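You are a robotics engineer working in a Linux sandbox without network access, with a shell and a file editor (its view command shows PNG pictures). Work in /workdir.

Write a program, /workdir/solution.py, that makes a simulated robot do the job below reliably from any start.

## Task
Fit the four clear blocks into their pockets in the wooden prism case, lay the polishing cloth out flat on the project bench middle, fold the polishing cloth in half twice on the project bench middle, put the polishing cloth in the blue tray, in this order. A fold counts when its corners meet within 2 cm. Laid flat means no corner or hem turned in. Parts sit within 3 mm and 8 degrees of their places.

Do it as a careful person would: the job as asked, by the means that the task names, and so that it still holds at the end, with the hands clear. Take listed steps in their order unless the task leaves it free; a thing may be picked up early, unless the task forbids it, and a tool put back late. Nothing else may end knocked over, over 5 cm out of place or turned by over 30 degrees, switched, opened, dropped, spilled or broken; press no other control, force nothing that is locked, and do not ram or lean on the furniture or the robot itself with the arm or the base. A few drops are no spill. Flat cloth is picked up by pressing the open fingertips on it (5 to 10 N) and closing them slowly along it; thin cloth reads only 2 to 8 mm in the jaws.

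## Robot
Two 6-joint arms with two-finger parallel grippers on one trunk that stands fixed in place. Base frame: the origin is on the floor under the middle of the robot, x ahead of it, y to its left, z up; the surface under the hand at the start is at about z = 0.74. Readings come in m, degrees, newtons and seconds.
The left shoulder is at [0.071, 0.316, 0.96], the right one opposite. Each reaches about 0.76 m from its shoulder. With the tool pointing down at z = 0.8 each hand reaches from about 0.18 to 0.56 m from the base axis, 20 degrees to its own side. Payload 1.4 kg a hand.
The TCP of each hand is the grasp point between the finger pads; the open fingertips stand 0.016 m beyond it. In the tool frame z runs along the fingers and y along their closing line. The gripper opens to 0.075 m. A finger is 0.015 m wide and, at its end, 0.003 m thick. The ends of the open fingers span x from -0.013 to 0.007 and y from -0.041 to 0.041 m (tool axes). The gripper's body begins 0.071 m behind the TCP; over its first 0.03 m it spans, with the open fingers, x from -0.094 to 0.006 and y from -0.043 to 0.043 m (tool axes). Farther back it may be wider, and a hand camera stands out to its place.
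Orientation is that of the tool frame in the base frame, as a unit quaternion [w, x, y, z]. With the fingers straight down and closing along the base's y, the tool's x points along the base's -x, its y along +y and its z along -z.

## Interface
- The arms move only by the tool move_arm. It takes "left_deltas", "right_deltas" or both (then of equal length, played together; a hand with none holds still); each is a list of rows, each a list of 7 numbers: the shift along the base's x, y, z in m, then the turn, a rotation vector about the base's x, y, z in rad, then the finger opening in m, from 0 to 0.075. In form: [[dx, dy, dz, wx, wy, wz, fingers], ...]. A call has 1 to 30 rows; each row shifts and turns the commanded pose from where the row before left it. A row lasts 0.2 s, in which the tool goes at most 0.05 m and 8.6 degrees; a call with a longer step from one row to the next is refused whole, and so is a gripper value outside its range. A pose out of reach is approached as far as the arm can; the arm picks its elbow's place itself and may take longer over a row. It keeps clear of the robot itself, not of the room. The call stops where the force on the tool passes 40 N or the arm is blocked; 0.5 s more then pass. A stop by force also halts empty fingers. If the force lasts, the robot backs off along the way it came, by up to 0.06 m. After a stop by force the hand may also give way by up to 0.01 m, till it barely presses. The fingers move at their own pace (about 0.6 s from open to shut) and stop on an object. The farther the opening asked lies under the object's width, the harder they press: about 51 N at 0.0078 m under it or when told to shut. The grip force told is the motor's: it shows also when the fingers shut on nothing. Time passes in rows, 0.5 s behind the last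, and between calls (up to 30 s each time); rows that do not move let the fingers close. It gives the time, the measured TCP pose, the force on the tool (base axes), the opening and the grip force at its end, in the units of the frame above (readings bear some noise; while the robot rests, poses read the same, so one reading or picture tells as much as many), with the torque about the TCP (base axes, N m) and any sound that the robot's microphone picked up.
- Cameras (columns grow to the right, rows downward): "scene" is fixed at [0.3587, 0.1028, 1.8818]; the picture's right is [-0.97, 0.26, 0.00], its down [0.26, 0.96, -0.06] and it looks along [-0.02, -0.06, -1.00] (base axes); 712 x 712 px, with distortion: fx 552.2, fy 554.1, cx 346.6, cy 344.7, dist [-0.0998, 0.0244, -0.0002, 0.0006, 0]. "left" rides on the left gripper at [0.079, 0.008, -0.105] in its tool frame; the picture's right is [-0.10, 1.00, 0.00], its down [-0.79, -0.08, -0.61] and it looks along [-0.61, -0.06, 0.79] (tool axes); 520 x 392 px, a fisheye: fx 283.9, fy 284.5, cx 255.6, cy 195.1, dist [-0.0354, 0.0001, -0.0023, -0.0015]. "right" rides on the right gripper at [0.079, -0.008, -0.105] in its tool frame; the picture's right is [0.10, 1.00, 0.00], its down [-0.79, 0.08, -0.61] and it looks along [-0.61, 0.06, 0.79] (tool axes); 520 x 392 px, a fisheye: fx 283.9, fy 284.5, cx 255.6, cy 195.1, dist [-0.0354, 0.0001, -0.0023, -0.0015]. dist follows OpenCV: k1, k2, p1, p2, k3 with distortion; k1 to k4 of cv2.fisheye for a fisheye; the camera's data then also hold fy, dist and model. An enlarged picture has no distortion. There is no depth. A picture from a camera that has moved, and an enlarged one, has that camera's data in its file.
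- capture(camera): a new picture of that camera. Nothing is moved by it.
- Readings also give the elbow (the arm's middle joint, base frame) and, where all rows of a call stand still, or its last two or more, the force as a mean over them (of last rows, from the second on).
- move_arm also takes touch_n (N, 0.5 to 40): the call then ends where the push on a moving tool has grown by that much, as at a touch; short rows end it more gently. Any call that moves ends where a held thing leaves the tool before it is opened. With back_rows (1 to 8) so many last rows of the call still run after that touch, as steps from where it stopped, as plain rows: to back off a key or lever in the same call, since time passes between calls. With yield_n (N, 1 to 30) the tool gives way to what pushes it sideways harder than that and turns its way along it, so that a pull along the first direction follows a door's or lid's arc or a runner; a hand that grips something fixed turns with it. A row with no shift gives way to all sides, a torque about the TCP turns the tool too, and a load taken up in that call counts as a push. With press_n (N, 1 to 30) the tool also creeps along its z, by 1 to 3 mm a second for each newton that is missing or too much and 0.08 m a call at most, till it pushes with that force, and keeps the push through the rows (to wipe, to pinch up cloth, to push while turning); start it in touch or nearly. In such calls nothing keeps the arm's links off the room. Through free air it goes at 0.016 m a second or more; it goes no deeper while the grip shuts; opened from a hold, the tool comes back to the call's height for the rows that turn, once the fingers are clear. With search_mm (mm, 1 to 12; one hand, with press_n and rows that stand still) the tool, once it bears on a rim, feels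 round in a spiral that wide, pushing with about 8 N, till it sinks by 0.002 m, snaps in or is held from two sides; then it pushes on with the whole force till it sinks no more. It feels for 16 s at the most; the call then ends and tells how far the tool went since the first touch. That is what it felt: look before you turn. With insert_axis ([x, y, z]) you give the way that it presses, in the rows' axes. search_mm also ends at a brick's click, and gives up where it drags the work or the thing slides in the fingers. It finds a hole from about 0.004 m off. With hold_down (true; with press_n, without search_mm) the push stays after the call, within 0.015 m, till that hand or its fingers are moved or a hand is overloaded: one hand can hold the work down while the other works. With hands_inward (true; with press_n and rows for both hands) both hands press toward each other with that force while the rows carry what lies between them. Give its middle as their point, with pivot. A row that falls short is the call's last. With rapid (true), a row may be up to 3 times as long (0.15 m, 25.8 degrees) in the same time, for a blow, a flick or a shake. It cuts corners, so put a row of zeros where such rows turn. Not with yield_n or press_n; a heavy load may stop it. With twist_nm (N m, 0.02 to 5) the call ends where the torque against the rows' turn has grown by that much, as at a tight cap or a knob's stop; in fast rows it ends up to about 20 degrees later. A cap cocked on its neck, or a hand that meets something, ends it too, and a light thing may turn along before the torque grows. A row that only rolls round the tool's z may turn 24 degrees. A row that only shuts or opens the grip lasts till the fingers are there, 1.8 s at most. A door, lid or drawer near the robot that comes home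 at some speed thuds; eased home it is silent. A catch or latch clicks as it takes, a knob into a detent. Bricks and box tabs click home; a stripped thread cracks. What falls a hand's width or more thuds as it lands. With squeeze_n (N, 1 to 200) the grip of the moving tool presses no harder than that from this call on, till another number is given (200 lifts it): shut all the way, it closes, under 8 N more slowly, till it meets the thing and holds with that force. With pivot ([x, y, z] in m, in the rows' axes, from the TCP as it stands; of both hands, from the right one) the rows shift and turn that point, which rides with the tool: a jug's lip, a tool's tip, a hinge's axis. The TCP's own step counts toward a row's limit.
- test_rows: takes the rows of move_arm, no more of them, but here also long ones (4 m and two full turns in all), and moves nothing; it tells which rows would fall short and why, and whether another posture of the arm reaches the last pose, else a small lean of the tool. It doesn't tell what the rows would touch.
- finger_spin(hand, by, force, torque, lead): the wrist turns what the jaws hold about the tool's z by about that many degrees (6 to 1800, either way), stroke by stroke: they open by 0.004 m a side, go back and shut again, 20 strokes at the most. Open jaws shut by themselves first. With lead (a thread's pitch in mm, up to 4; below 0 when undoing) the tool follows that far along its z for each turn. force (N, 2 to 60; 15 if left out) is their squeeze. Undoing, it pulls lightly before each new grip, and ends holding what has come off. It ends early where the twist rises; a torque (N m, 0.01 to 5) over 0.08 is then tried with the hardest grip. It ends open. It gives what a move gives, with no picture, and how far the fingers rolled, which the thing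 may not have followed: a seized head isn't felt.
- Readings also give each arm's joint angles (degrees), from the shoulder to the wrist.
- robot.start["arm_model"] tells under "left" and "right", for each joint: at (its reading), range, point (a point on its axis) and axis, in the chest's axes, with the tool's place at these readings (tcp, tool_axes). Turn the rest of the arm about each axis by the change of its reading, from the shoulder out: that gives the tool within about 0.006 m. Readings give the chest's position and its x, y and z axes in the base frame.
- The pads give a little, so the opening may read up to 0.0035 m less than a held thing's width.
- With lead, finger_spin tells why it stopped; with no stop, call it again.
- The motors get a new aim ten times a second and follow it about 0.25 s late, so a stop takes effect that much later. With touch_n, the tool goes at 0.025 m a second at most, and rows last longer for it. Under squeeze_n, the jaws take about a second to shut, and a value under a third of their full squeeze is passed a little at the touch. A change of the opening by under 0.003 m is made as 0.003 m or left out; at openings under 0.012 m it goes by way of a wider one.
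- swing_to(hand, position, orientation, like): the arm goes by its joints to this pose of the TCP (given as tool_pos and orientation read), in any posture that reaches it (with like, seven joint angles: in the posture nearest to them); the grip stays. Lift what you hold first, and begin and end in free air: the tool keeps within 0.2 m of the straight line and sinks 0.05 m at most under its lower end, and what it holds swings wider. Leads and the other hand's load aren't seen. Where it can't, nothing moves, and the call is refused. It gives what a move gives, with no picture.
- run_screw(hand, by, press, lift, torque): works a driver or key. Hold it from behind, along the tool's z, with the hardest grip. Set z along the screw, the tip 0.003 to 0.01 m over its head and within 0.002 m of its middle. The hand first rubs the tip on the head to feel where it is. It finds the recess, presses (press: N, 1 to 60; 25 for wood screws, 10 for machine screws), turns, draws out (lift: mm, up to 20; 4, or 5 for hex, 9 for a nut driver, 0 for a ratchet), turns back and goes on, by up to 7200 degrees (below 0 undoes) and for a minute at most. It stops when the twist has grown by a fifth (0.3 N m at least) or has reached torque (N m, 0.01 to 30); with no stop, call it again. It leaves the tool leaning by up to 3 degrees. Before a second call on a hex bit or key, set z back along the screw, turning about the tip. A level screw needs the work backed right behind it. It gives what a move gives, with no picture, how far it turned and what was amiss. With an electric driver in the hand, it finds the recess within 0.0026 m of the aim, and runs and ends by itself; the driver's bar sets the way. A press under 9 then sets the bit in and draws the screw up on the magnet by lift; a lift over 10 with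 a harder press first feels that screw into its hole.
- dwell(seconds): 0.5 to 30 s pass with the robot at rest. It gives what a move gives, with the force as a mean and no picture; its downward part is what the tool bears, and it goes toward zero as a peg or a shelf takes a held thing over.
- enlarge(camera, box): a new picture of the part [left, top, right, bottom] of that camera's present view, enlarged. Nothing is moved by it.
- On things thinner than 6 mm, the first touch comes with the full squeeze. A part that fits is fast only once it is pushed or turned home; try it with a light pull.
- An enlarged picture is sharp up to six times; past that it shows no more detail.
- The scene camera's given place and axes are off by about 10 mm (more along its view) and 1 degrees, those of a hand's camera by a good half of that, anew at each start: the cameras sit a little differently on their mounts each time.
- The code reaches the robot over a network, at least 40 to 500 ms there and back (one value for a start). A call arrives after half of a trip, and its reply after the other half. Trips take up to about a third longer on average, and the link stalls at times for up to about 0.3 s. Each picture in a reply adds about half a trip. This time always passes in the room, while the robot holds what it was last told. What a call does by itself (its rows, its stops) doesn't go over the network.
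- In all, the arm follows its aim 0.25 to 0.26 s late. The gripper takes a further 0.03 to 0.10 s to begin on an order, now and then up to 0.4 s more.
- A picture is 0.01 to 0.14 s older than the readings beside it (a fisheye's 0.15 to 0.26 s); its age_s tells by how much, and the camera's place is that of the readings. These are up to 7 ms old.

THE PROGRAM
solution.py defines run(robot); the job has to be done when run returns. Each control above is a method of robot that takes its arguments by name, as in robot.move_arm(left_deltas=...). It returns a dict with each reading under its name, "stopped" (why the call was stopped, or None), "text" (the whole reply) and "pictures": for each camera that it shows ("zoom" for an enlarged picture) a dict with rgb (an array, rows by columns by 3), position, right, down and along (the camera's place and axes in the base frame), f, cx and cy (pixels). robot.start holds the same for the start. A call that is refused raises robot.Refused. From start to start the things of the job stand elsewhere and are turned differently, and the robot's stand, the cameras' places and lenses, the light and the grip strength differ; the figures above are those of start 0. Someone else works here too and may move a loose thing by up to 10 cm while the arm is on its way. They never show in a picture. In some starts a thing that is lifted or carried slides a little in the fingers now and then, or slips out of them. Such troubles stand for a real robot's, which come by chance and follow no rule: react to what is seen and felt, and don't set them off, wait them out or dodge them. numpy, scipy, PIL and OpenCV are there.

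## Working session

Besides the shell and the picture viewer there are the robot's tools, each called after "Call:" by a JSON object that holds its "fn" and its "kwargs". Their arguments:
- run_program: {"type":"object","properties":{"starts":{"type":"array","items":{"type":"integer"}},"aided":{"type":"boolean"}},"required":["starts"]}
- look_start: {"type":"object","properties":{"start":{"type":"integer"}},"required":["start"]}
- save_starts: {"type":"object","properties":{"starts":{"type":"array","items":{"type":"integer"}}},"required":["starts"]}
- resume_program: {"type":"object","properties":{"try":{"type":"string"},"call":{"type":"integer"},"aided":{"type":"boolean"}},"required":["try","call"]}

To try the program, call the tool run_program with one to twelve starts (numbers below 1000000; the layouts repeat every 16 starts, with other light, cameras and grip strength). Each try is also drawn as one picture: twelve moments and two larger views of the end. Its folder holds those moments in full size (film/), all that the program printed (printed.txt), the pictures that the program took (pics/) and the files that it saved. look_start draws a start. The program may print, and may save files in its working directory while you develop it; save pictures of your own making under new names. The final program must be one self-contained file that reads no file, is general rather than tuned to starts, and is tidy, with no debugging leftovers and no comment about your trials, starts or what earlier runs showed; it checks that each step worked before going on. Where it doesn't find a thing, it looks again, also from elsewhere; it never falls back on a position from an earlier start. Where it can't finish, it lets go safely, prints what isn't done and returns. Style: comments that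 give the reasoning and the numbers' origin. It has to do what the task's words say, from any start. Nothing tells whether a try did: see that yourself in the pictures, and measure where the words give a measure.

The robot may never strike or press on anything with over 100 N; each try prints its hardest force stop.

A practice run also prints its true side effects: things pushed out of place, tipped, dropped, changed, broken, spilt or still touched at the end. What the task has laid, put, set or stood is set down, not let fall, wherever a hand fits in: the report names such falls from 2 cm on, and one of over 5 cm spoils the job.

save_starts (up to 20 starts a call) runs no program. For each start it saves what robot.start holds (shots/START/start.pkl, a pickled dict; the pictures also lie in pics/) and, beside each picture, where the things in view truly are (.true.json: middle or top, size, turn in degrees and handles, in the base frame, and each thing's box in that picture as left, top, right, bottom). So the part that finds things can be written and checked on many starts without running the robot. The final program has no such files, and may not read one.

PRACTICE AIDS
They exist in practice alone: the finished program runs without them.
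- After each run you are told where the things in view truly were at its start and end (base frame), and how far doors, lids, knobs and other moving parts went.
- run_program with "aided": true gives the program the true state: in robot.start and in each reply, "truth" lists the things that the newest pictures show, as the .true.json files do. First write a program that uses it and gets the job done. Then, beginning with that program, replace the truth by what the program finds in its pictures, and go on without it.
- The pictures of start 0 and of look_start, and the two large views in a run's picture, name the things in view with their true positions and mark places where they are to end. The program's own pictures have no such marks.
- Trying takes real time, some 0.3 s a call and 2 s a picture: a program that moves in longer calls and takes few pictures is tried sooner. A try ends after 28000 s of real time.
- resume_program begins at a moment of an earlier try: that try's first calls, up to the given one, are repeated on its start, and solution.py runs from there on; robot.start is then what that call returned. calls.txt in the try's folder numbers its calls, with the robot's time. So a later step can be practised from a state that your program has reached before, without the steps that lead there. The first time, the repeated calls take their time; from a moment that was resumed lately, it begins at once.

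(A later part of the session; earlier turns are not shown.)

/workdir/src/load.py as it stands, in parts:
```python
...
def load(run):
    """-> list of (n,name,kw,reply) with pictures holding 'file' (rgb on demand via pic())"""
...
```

```bash
cd /workdir; ls runs | tail -40
```

```text
044_start2
044_start3
044_start9
045_start0
045_start1
045_start10
045_start11
045_start13
045_start14
045_start15
045_start2
045_start3
045_start6
045_start8
045_start9
046_start0
046_start1
046_start12
046_start2
046_start7
046_start9
047_start0
048_start1
049_start0
050_start0
051_start0
052_start0
053_start0
054_start0
055_start0
056_start0
057_start0
058_start0
059_start0
060_start0
060_start11
060_start13
060_start4
060_start6
060_start9
```

```bash
cd /workdir; sed -n 1,400p runs/060_start0/log.txt | awk '/BLOCKS FAILED/{exit} {print}' | cut -c1-200 | head -230
```

```text
find tray [ 0.4613 -0.2413  0.7313] 84.08360934577406 0.9538461538461539
   crept 0.7
   crept 0.7
   crept 0.8
   crept 1.1
   crept 1.1
   crept 1.1
   crept 0.9
   crept 0.9
   crept 0.9
   crept 0.4
   crept 1.0
   crept 0.9
   crept 0.8
   crept 0.8
   crept 0.7
   crept 0.8
   crept 1.1
   crept 1.2
   crept 0.8
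   crept 0.7
   crept 0.6
   crept 0.6
   crept 0.6
   crept 0.6
find tray [ 0.4613 -0.2413  0.7313] -5.915294466226762 0.9538461538461539
calibrated 10 [0.1 0.4 1.  0.6 0.4 1.1 0.2 0.2 0.3 0.2]
find case [0.6172 0.3788 0.7462] 172.14086291804693 0.9594594594594594
   crept 1.1
   crept 1.1
   crept 1.0
   crept 0.9
   crept 0.9
   crept 1.1
   crept 1.0
   crept 1.0
   crept 0.8
   crept 0.6
   crept 0.6
   crept 0.8
   crept 0.8
   crept 0.9
   crept 2.0
   crept 2.0
   crept 2.1
find case [0.6172 0.3788 0.7463] 172.14759306207839 0.9621621621621622
calibrated 18 [0.7 0.4 0.9 0.6 0.4 1.1 0.3 0.8 0.5 0.7 1.  0.8 0.1 0.4 0.2 0.3 0.5 0.3]
ready 116 None 229.8460876941681
find board [0.3798 0.4411 0.7473] 89.74323038337428 0.9404761904761905
stock ['triangle', 'half-round', 'oblong', 'round'] [array([0.3493, 0.4017, 0.76  ]), array([0.2782, 0.5224, 0.76  ]), array([0.4499, 0.3733, 0.76  ]), array([0.471 , 0.4801, 0.76  ])]
   crept 0.7
   crept 0.7
   crept 0.7
   crept 0.7
   crept 0.7
   crept 0.7
 spot [0.3493 0.4017 0.76  ] {'triangle': 0.83, 'half-round': 0.25, 'oblong': 0.22, 'round': 0.23}
   crept 0.6
   crept 0.6
   crept 0.5
   crept 1.1
   crept 1.1
   crept 1.1
 spot [0.2782 0.5224 0.76  ] {'triangle': 0.41, 'half-round': 0.63, 'oblong': 0.43, 'round': 0.31}
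   crept 0.7
   crept 0.8
   crept 0.7
   crept 1.1
   crept 1.2
   crept 1.0
 spot [0.4499 0.3733 0.76  ] {'triangle': 0.28, 'half-round': 0.4, 'oblong': 0.83, 'round': 0.38}
   crept 1.0
   crept 1.1
   crept 1.1
   crept 0.7
   crept 0.4
 spot [0.471  0.4801 0.76  ] {'triangle': 0.22, 'half-round': 0.24, 'oblong': 0.26, 'round': 0.77}
hardest 1.3543823362338498
options [('triangle', 2.1, True), ('half-round', 8.1, False), ('oblong', 2.9, True), ('round', 0.8, True)]
   crept 0.6
   crept 0.6
184 hover round 0.72 [-0.8889  0.0264 -0.089  -0.0769  0.3386  2.1904]
186 down [-1.6317 -0.2253 -2.9889 -0.0096  0.6754 -0.1164]
187 gripped 0.0363 0.0373
   crept 0.8
   crept 0.9
   crept 0.8
194 in hand 0.82 [ 2.0296  0.0357 -1.3237  1.3789 -2.3227  2.1298]
   crept 1.1
   crept 1.1
   crept 1.1
200 case 0.88 [ 1.3365  0.6554 -0.8267 -0.0677 -0.0628 -0.2206]
202 low [-0.7533 -0.3357 -2.3265 -0.1521  0.5503  0.1891]
203 in [-1.608  -0.8036  1.2037  0.0095 -0.2048  0.1686] [-2.1 -0.3  0.3] [-0.9695 -0.2451  0.    ]
hardest 1.555766403810329
options [('triangle', 2.3, True), ('half-round', 8.1, False), ('oblong', 3.1, True)]
209 hover triangle 0.88 [ 3.4994  1.4103 -0.1301  0.3209  0.1558 -0.0897]
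211 down [-0.3886 -1.6755  1.5778  0.0025  0.2939  0.3919]
212 gripped 0.0437 0.045
   crept 0.6
   crept 0.8
   crept 0.7
219 in hand 0.93 [ 0.0752  0.0036 -0.1629 -0.0887  0.7968  0.2637]
   crept 0.8
   crept 0.9
   crept 0.7
225 case 0.81 [ 2.8672 -0.8965  0.8088 -0.0663 -0.1894  0.7976]
227 low [-7.1567 -0.3816  4.6921 -0.047  -0.0016  0.3564]
228 in [ 5.2913  0.4148  8.2841 -0.6066 -1.0458 -0.1389] [-4.8 -0.7  3.2] [-0.7932  0.609   0.    ]
229 rocked [10.1127  2.6037  1.2964  0.117  -2.7253  0.1643] [ 2.2 -0.4  1.9]
hardest 1.8038261212679245
options [('half-round', 8.1, False), ('oblong', 3.3, True)]
   crept 1.0
   crept 1.0
   crept 1.0
239 hover oblong 0.92 [ 2.7722  1.5904 -0.2179 -0.5759  0.6973  0.1621]
241 down [-1.7064 -0.285  -2.907  -0.2071  0.8427  0.2408]
242 gripped 0.0272 0.028
   crept 0.7
   crept 0.6
   crept 0.7
249 in hand 0.66 [ 0.0063  0.302  -0.8412  0.6139  4.1369  1.0845]
   crept 0.6
   crept 0.7
   crept 0.6
255 case 0.8 [15.3734  2.0161  0.3396 -0.0255 -0.2122 -0.0631]
257 low [-5.7929 -1.9327 -6.3512 -0.2107  1.2528  0.0601]
258 in [ 2.9612  0.5183  7.2659  0.1823 -0.3385  0.1118] [ 0.7 -0.7  3.1] [-0.7942 -0.6077  0.    ]
259 rocked [10.5065  2.642   8.6323  0.7385 -2.4261  0.1417] [4.8 0.2 0.5]
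   crept 1.0
   crept 1.2
   crept 1.0
266 in hand 0.72 [ 0.0764  0.2544 -0.2566  0.3067 -0.2852  0.7981]
   crept 0.8
   crept 0.9
   crept 0.8
272 case 0.8 [ 6.6594  0.8865  0.9509  0.0093 -0.1758 -0.7643]
find case [0.4201 0.3801 0.7509] -179.29675892811167 0.9212328767123288
find board [0.4565 0.0895 0.7152] 108.23445328209404 0.10714285714285714
stock ['half-round', 'oblong'] [array([0.4295, 0.4124, 0.76  ])]
   crept 1.1
   crept 0.9
   crept 1.0
 spot [0.4295 0.4124 0.76  ] {'half-round': 0.33, 'oblong': 0.51}
hardest 0.014400000000000033
options []
find case [0.4201 0.3801 0.7509] -179.29011481419613 0.9178082191780822
find board [0.4558 0.09   0.7356] 108.54571181025352 0.10119047619047619
stock ['half-round', 'oblong'] [array([0.4296, 0.4124, 0.76  ])]
   crept 0.8
   crept 0.8
   crept 0.8
   crept 0.5
 spot [0.4296 0.4124 0.76  ] {'half-round': 0.34, 'oblong': 0.51}
hardest 0.014400000000000026
options []
find case [0.4201 0.3801 0.7509] -179.28998372656727 0.9246575342465754
find board [0.4532 0.0875 0.6951] 113.19224841112565 0.047619047619047616
stock ['half-round', 'oblong'] [array([0.4295, 0.4123, 0.76  ])]
   crept 0.9
   crept 0.9
   crept 0.9
   crept 0.6
 spot [0.4295 0.4123 0.76  ] {'half-round': 0.4, 'oblong': 0.48}
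hardest 0.014400000000000026
options []
find case [0.4201 0.3801 0.7509] -179.2850085256858 0.928082191780822
find board [0.457  0.0899 0.7174] 108.70355183718837 0.09523809523809523
stock ['half-round', 'oblong'] [array([0.4294, 0.4123, 0.76  ])]
   crept 0.7
   crept 0.7
   crept 0.7
   crept 1.0
   crept 1.0
   crept 1.0
 spot [0.4294 0.4123 0.76  ] {'half-round': 0.36, 'oblong': 0.46}
hardest 0.014400000000000026
options []
find case [0.4201 0.3801 0.7509] -179.29853835849536 0.9178082191780822
find board [0.4601 0.089  0.6924] 110.35994992101278 0.05952380952380952
stock ['half-round', 'oblong'] [array([0.4295, 0.4123, 0.76  ])]
   crept 0.8
   crept 0.8
   crept 0.8
   crept 0.7
   crept 0.8
   crept 0.8
 spot [0.4295 0.4123 0.76  ] {'half-round': 0.29, 'oblong': 0.51}
hardest 0.014400000000000026
options []
find case [0.4202 0.3801 0.7509] -179.29998407409448 0.910958904109589
find board [0.4559 0.09   0.7226] 108.29281842035937 0.13690476190476192
stock ['half-round', 'oblong'] [array([0.4295, 0.4124, 0.76  ])]
   crept 0.7
   crept 0.7
   crept 1.0
   crept 0.5
 spot [0.4295 0.4124 0.76  ] {'half-round': 0.38, 'oblong': 0.47}
hardest 0.014400000000000026
options []
find case [0.4201 0.3801 0.7509] -179.28648704020543 0.9246575342465754
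find board [0.4584 0.0862 0.6258] 113.03258090948822 0.03571428571428571
stock ['half-round', 'oblong'] [array([0.4294, 0.4122, 0.76  ])]
   crept 1.0
   crept 0.9
   crept 0.9
   crept 0.7
   crept 0.7
   crept 0.7
 spot [0.4294 0.4122 0.76  ] {'half-round': 0.38, 'oblong': 0.46}
hardest 0.014400000000000026
options []
find case [0.4201 0.3801 0.7509] -179.29778525993225 0.9212328767123288
find board [0.4549 0.0901 0.7437] 108.4797217051876 0.10119047619047619
stock ['half-round', 'oblong'] [array([0.4295, 0.4123, 0.76  ])]
   crept 1.1
   crept 1.1
   crept 1.1
   crept 0.8
   crept 0.8
   crept 0.6
 spot [0.4295 0.4123 0.76  ] {'half-round': 0.42, 'oblong': 0.39}
hardest 0.014400000000000026
options []
find case [0.4201 0.3801 0.7509] -179.29239722920175 0.9178082191780822
find board [0.4594 0.0892 0.6934] 110.49004675693241 0.07738095238095238
stock ['half-round', 'oblong'] [array([0.4296, 0.4124, 0.76  ])]
   crept 1.1
   crept 1.2
   crept 1.1
```

View /workdir/runs/060_start0/film.png

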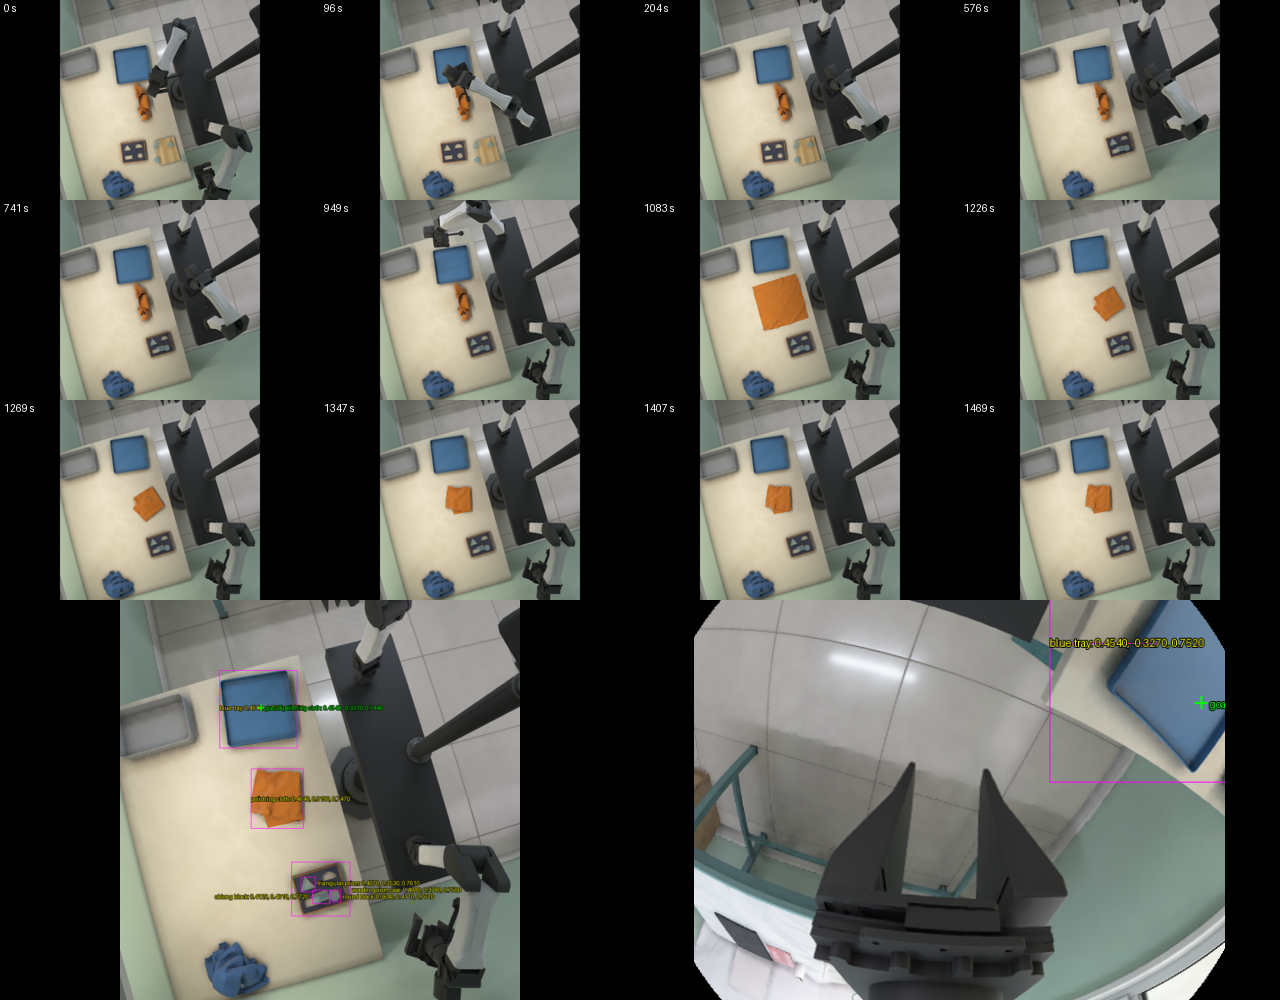

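```bash
cd /workdir; cat src/load.py; cat > src/calls.py <<'EOF'
import sys; from load import *
L=load(sys.argv[1]); a,b=int(sys.argv[2]),int(sys.argv[3])
np.set_printoptions(precision=3,suppress=True,linewidth=200)
for n,name,kw,d in L:
    if a<=n<=b and not name.startswith('note') and name not in('dwell',):
        side='left' if len(sys.argv)<5 else sys.argv[4]
        s=f"{n} {name} "
        if name=='move_arm': s+=f"rows {len(next(iter(kw.values())))} t {d['t']} pos {d[side+'_tool_pos']} F {d[side+'_force']} op {d[side+'_opening']} q {d[side+'_joint angles']} {d['stopped'] or ''}"
        elif name in('capture','enlarge'): s+=kw['camera']+' '+str([(t['name'][:9],t.get('middle')) for t in d.get('truth',[]) if any(k in t['name'] for k in('case','board','half'))])
        print(s[:250])
EOF
cd src; python3 calls.py ../runs/060_start0 243 292
```

```text
import pickle, glob, os, numpy as np
from PIL import Image
def load(run):
    """-> list of (n,name,kw,reply) with pictures holding 'file' (rgb on demand via pic())"""
    L=[]
    with open(os.path.join(run,'log.pkl'),'rb') as f:
        while True:
            try: L.append(pickle.load(f))
            except Exception: break
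    files={}
    for f in sorted(glob.glob(run+'/pics/*.png'),key=lambda f:int(os.path.basename(f).split('_')[0])):
        files.setdefault(os.path.basename(f).split('_')[1][:-4],[]).append(f)
    need={}
    for n,name,kw,r in L:
        for c in r.get('pictures',{}): need[c]=need.get(c,0)+1
    for c in files:
        extra=len(files[c])-need.get(c,0)
        if extra>0: files[c]=files[c][extra:]
    for n,name,kw,r in L:
        for c,p in r.get('pictures',{}).items():
            p['file']=files[c].pop(0) if files.get(c) else None
    return L
def pic(p):
    p=dict(p); p['rgb']=np.array(Image.open(p['file']).convert('RGB')); return p
def shots(L):
    """(n, camera asked for, picture, last readings, truth)"""
    out=[]; last=None; truth={}
    for n,name,kw,r in L:
        if 'left_tool_pos' in r: last=r
        truth=dict(truth); truth.update({t['name']:t for t in r.get('truth',[])})
        if name in('capture','enlarge'):
            out.append((n,kw['camera'],list(r['pictures'].values())[0],last,truth))
    return out
243 move_arm rows 15 t 434.4 pos [0.65, 0.4042, 0.7928] F [-0.1, -0.1, -0.6] op 0.027 q [-11.8, 74.3, 0.0, 31.0, 47.3, 80.0, -14.2] 
245 enlarge left [('wooden pr', None), ('half-roun', None), ('prism boa', None)]
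247 enlarge left [('wooden pr', None), ('half-roun', None), ('prism boa', None)]
249 enlarge left [('wooden pr', None), ('half-roun', None), ('prism boa', None)]
251 capture left [('wooden pr', None), ('half-roun', None), ('prism boa', None)]
253 capture left [('wooden pr', None), ('half-roun', None), ('prism boa', None)]
255 capture left [('wooden pr', None), ('half-roun', None), ('prism boa', None)]
256 move_arm rows 4 t 450.6 pos [0.6741, 0.4077, 0.8028] F [-4.6, -0.5, -0.7] op 0.027 q [-11.7, 65.3, 0.0, 50.9, 25.0, 79.4, -15.9] 
257 move_arm rows 4 t 452.1 pos [0.6666, 0.404, 0.7731] F [-1.8, 0.5, 1.4] op 0.027 q [-11.4, 67.2, 0.0, 53.3, 22.7, 79.5, -15.9] 
258 move_arm rows 10 t 454.7 pos [0.6749, 0.4082, 0.7727] F [0.7, -0.7, 3.1] op 0.027 q [-12.2, 75.1, 0.0, 36.2, 34.6, 77.7, -14.8] 
259 move_arm rows 14 t 458.4 pos [0.6829, 0.409, 0.7735] F [4.8, 0.2, 0.5] op 0.027 q [-12.2, 75.1, 0.0, 37.0, 31.6, 77.7, -14.9] 
260 move_arm rows 6 t 460.3 pos [0.6716, 0.4076, 0.8031] F [0.8, -0.6, -0.5] op 0.027 q [-12.3, 72.3, 0.0, 34.7, 39.3, 77.5, -14.8] 
262 enlarge left [('wooden pr', None), ('half-roun', None), ('prism boa', None)]
264 enlarge left [('wooden pr', None), ('half-roun', None), ('prism boa', None)]
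266 enlarge left [('wooden pr', None), ('half-roun', None), ('prism boa', None)]
268 capture left [('wooden pr', None), ('half-roun', None), ('prism boa', None)]
270 capture left [('wooden pr', None), ('half-roun', None), ('prism boa', None)]
272 capture left [('wooden pr', None), ('half-roun', None), ('prism boa', None)]
273 move_arm rows 16 t 479.4 pos [0.4055, 0.3986, 0.7821] F [-1.7, -1.2, 7.5] op 0.027 q [-20.5, 20.1, 0.0, 138.8, -14.2, 75.9, -16.3] 
274 move_arm rows 2 t 481.1 pos [0.4001, 0.3976, 0.7755] F [0.2, -0.5, 0.9] op 0.034 q [-20.5, 20.9, 0.0, 139.2, -14.2, 76.2, -16.4] 
275 move_arm rows 7 t 483.2 pos [0.4019, 0.3986, 0.8712] F [-0.9, 0.6, -0.7] op 0.034 q [-20.4, 4.7, 0.0, 130.0, 11.7, 76.4, -16.5] 
276 move_arm rows 18 t 487.6 pos [0.1337, 0.1089, 0.984] F [0.8, 0.4, 0.2] op 0.034 q [69.7, -3.3, 0.0, 107.3, 78.0, 89.9, -3.8] 
277 capture scene [('wooden pr', None)]
278 enlarge scene [('wooden pr', None)]
279 enlarge scene [('wooden pr', None)]
280 enlarge scene [('wooden pr', None)]
281 move_arm rows 18 t 494.8 pos [0.3696, 0.4367, 0.8579] F [0.2, -0.7, 0.3] op 0.0746 q [-30.5, 16.5, 0.0, 114.3, 48.4, 62.6, -107.5] 
283 enlarge left [('wooden pr', None)]
285 enlarge left [('wooden pr', None)]
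287 enlarge left [('wooden pr', None)]
288 move_arm rows 17 t 506.4 pos [0.4179, 0.3931, 0.8775] F [-1.5, -0.6, -0.1] op 0.0746 q [-14.5, 33.3, 0.0, 84.8, 60.9, 91.1, 3.9] 
290 enlarge left [('wooden pr', None)]
291 move_arm rows 18 t 517.3 pos [0.1307, 0.1072, 0.9817] F [0.5, -0.1, 1.0] op 0.0746 q [70.4, -2.6, 0.0, 107.2, 78.0, 89.6, -3.8] 
292 capture scene [('wooden pr', None)]
```

```bash
cd /workdir; for s in 0 9 4 6 11 13; do echo -n "$s crept: "; grep -c crept runs/060_start$s/log.txt; done; sed -n 1,600p runs/060_start6/log.txt | awk '/blocks done/{exit} {print}' | grep -v -E "crept|^find|hardest" | cut -c1-170
```

```text
0 crept: 165
9 crept: 103
4 crept: 91
6 crept: 163
11 crept: 96
13 crept: 116
calibrated 9 [ 0.   0.9  0.7  2.7  0.4 34.2  3.5  0.3  0.2]
calibrated 17 [ 0.1  0.1  0.3  1.6  1.5 37.6  7.6  0.3  0.5  0.1  0.2  0.4  0.4  1.4  0.4  0.4  0.3]
ready 109 None 208.47988390922546
stock ['triangle', 'half-round', 'oblong', 'round'] [array([0.2103, 0.5367, 0.76  ]), array([0.2788, 0.5314, 0.76  ]), array([0.2029, 0.605 , 0.76  ]), array([0.2829, 0.6
 spot [0.2103 0.5367 0.76  ] {'triangle': 0.89, 'half-round': 0.3, 'oblong': 0.29, 'round': 0.1}
 spot [0.2788 0.5314 0.76  ] {'triangle': 0.36, 'half-round': 0.58, 'oblong': 0.91, 'round': 0.32}
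 spot [0.2029 0.605  0.76  ] {'triangle': 0.41, 'half-round': 0.82, 'oblong': 0.43, 'round': 0.25}
 spot [0.2829 0.6219 0.76  ] {'triangle': 0.14, 'half-round': 0.27, 'oblong': 0.33, 'round': 0.89}
options [('triangle', 0.9, True), ('oblong', 0.3, True), ('half-round', 0.4, True), ('round', 0.1, True)]
176 hover round 0.81 [ 0.3028 -0.019   0.0265 -0.1271 -0.176  -2.4754]
178 down [-0.5043  0.2164  0.3805 -0.0364  0.0172  0.4015]
179 gripped 0.0364 0.0373
182 in hand 0.78 [ 0.1191  0.0032 -0.0953 -0.0924  0.5057  0.1972]
184 case 0.98 [-0.4449  0.0455 -0.2817  0.029   0.0393  0.0796]
186 low [-0.0656 -1.0831  0.1214 -0.3356 -0.0209  0.0362]
187 in [ 2.147   0.2129 -0.6632 -0.3015  0.4271  0.2687] [1.4 1.8 0.8] [0.9762 0.2171 0.    ]
options [('triangle', 0.9, True), ('oblong', 0.3, True), ('half-round', 0.4, True)]
197 hover oblong 0.42 [-13.4207  14.2256  -0.0629   0.0028  -0.1059  -2.4711]
stock ['oblong'] [array([0.2698, 0.5609, 0.76  ])]
 spot [0.2698 0.5609 0.76  ] {'oblong': 0.89}
options [('triangle', 1.3, True), ('half-round', 0.4, True), ('oblong', 0.3, True)]
225 hover oblong 0.87 [ 0.0924 -0.0569 -0.1394 -0.3691  0.1872  0.0473]
227 down [-0.3772  0.0928  0.8582 -0.3727  0.3291  0.1144]
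228 gripped 0.027 0.028
235 in hand 0.97 [-0.0246  0.1557  0.6942 -0.7922  0.8261  0.0154]
241 case 0.98 [ 0.7768  1.2952 -0.377  -0.005   0.0166 -0.0095]
243 low [ 2.9521  3.1998  5.4609  0.2345 -0.1565  0.0038]
244 in [ 2.2752  1.1738 10.6247  0.5579 -2.0335  0.1327] [-2.7 -1.   4.3] [-0.9762 -0.2169  0.    ]
245 rocked [ 1.3942  3.1689 10.9035  1.1618 -1.4621  0.1886] [-1.2 -1.6  4.5]
252 in hand 0.9 [-0.0504 -0.0518  0.0755 -0.133   0.2238  0.0337]
258 case 0.98 [ 0.1604 -0.0203 -0.5194 -0.0077  0.0345  0.0585]
260 low [ 0.2736  0.0876  2.3132 -0.1551  0.2772 -0.0266]
261 in [ 2.4805  1.0287  8.9913  1.1049 -0.3641  0.0011] [-1.1 -1.3  4.8] [ 0.2179 -0.976   0.    ]
262 rocked [ 4.6106  3.977   8.6169  1.5747 -0.5531  0.1554] [-3.4 -1.3  2.4]
269 in hand 0.91 [-0.0412 -0.0377  0.0489  0.0387 -0.025  -0.0222]
275 case 0.99 [ 2.1682 -0.0665 -0.4714  0.0364 -0.02    0.7645]
277 low [ 3.0259  2.9943  3.8441  0.4293 -0.2111  0.2703]
278 in [ 1.876   0.2577 10.0588 -0.2246 -1.2157 -0.17  ] [0.1 1.  5.6] [-0.2309  0.973   0.    ]
279 rocked [ 2.1785  3.2788 10.0538  0.8935 -1.4236  0.0324] [-1.6 -2.4  3.7]
286 in hand 0.87 [-0.0095 -0.0335  0.0264 -0.1107  0.1447  0.0165]
292 case 0.99 [ 0.2774  0.7201 -0.4386 -0.0313  0.0055 -0.0135]
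294 low [-0.1415 -1.3563 -0.6099 -0.135   0.1346  0.1711]
295 in [ 1.8937  1.4243  0.3097 -0.4405  0.7295  0.0559] [3.7 1.5 0.3] [0.973  0.2307 0.    ]
options [('triangle', 0.9, True), ('half-round', 0.4, True)]
305 hover half-round 0.94 [-0.2216 -0.1395  0.0256 -0.163  -0.0388 -0.2004]
307 down [-0.2684 -0.164  -0.3374 -0.1996  0.5509  0.3211]
308 gripped 0.0266 0.028
315 in hand 0.73 [ 0.1566  0.1164  0.3115 -0.6732  0.6153 -0.9187]
321 case 0.9 [-0.0837 -0.5896  0.2997 -0.0103  0.0275 -0.1794]
323 low [-0.8123 -0.9425 -2.2659 -0.1924  0.4374  0.1463]
324 in [ 1.7185  0.1948 -0.2593  0.1186  0.9284  0.2838] [1.9 0.6 0.4] [ 0.8495 -0.5276  0.    ]
options [('triangle', 0.9, True)]
334 hover triangle 0.87 [-1.203   1.2967 -0.1231 -0.133   0.5647  0.1606]
336 down [ 0.198  -0.6375  0.2024 -0.2103  0.2858 -0.161 ]
337 gripped 0.0439 0.045
stock ['triangle'] [array([0.2692, 0.5697, 0.76  ])]
 spot [0.2692 0.5697 0.76  ] {'triangle': 0.81}
options [('triangle', 0.8, True)]
365 hover triangle 0.8 [ 0.4407  0.4056 -0.1622 -0.2805 -0.542   0.316 ]
367 down [-0.616  -0.8777 -0.4186 -0.3478  0.3598  0.0143]
368 gripped 0.0439 0.045
371 in hand 0.76 [0.2686 0.2318 0.5599 0.9833 1.3061 0.9113]
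373 case 0.89 [ 1.4498  0.0423 -0.0236 -0.0409 -0.046   0.1491]
375 low [ 0.6961  0.8974  4.7178  0.0643  0.3083 -0.1954]
376 in [ 2.5256  2.876   9.7124  0.7428 -0.9866  0.0408] [-4.3 -3.3  3.5] [-0.8804 -0.4742  0.    ]
377 rocked [ 3.961   3.7805 10.671   0.9808 -1.3708 -0.0028] [ 0.1  0.5 -0.5]
384 in hand 0.81 [ 0.0983  0.0417 -0.0451  0.1281  0.0799  0.2636]
390 case 0.86 [-0.0558 -0.099  -0.4009 -0.0578 -0.0592  0.1995]
392 low [-1.7927 -1.1652 -0.7506 -0.2768  0.5414 -0.2514]
393 in [ 1.3874  2.2183 10.2674  0.6321  0.9164  0.3321] [1.8 2.  3.5] [ 0.8527 -0.5224  0.    ]
394 rocked [ 6.4253  4.1499  7.595   1.1331 -0.6358  0.1191] [-2.  -1.  -0.2]
397 in hand 0.8 [ 0.0971 -0.0526 -0.048  -0.0138  0.3004  0.063 ]
399 case 0.84 [ 7.5138  4.0403  0.0986 -0.0277 -0.064  -0.657 ]
401 low [-0.2186  0.4867  1.5562 -0.0821  0.4735 -0.0134]
402 in [ 2.0937  1.6159 10.384   0.5615 -0.6092 -0.0238] [-2.6 -1.5  2.3] [-0.8842 -0.4671  0.    ]
403 rocked [ 3.8139  2.1738 11.3463  0.9553 -1.1471 -0.039 ] [-2.  -2.4 -0.6]
406 in hand 0.83 [ 0.1013 -0.0349 -0.0021  0.2944  0.0516  0.0191]
408 case 0.89 [-0.4784 -0.0415 -0.5705 -0.0751 -0.0307  0.0899]
410 low [ 2.108   2.      6.1733  0.5361 -0.1862  0.107 ]
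411 in [ 0.9998  0.8762  9.7783  0.7215 -1.2804 -0.1992] [-2.3 -1.9  4.8] [-0.8835 -0.4685  0.    ]
412 rocked [ 1.0111  1.4452  9.5961  0.9352 -1.3158  0.0642] [-2.9 -2.3  0.1]
stock ['triangle'] [array([0.3911, 0.4696, 0.76  ])]
 spot [0.3911 0.4696 0.76  ] {'triangle': 0.52}
options [('triangle', 1.9, True)]
440 hover triangle 0.37 [-0.7476  2.5208 -0.0219 -0.1727  0.2047 -9.9991]
stock ['triangle'] [array([0.3911, 0.4695, 0.76  ])]
 spot [0.3911 0.4695 0.76  ] {'triangle': 0.49}
options [('triangle', 2.0, True)]
463 hover triangle 0.38 [-1.3418  0.2168 -0.0384  0.5411  0.1551 -3.15  ]
stock ['triangle'] [array([0.3913, 0.4693, 0.76  ])]
 spot [0.3913 0.4693 0.76  ] {'triangle': 0.88}
options [('triangle', 1.2, True)]
490 hover triangle 0.86 [ 0.436   0.8133 -0.1632  0.3027  0.2963 -0.0084]
492 down [-1.4392 -1.3557 -0.7758 -0.322   0.666  -0.2109]
493 gripped 0.0436 0.045
500 in hand 0.67 [-0.2118 -0.1033 -0.6842 -0.2361 -1.0568 -0.6623]
506 case 0.9 [ 0.5391  0.4821  0.5302  0.0665 -0.0073 -0.0309]
508 low [ 0.0177  0.1057  3.3271 -0.2233  0.4459  0.0736]
509 in [-0.1543  0.7455 -0.6103  0.273  -0.2995  0.0426] [-2.  -1.1  0.9] [-0.8837 -0.468   0.    ]
  inspect case 0.93 [-0.527  -0.5208  0.2158 -0.1824 -0.2556 -0.0091]
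  inspect case 0.91 [-0.2378  0.3635 -0.2186  0.0998  0.0822  0.04  ]
  inspect triangle 0.79 [-0.2166 -0.1715 -0.4087  0.0897 -0.7528  0.4303]
  inspect half-round 0.74 [ 0.4897 -0.1899 -0.3007  0.0341  0.2879  0.0661]
  inspect oblong 0.84 [ 0.5239  0.0768 -0.3263  0.0499  0.211   0.0704]
  inspect round 0.94 [ 0.286   0.1632 -0.4242 -0.2816 -0.115   0.0021]
```

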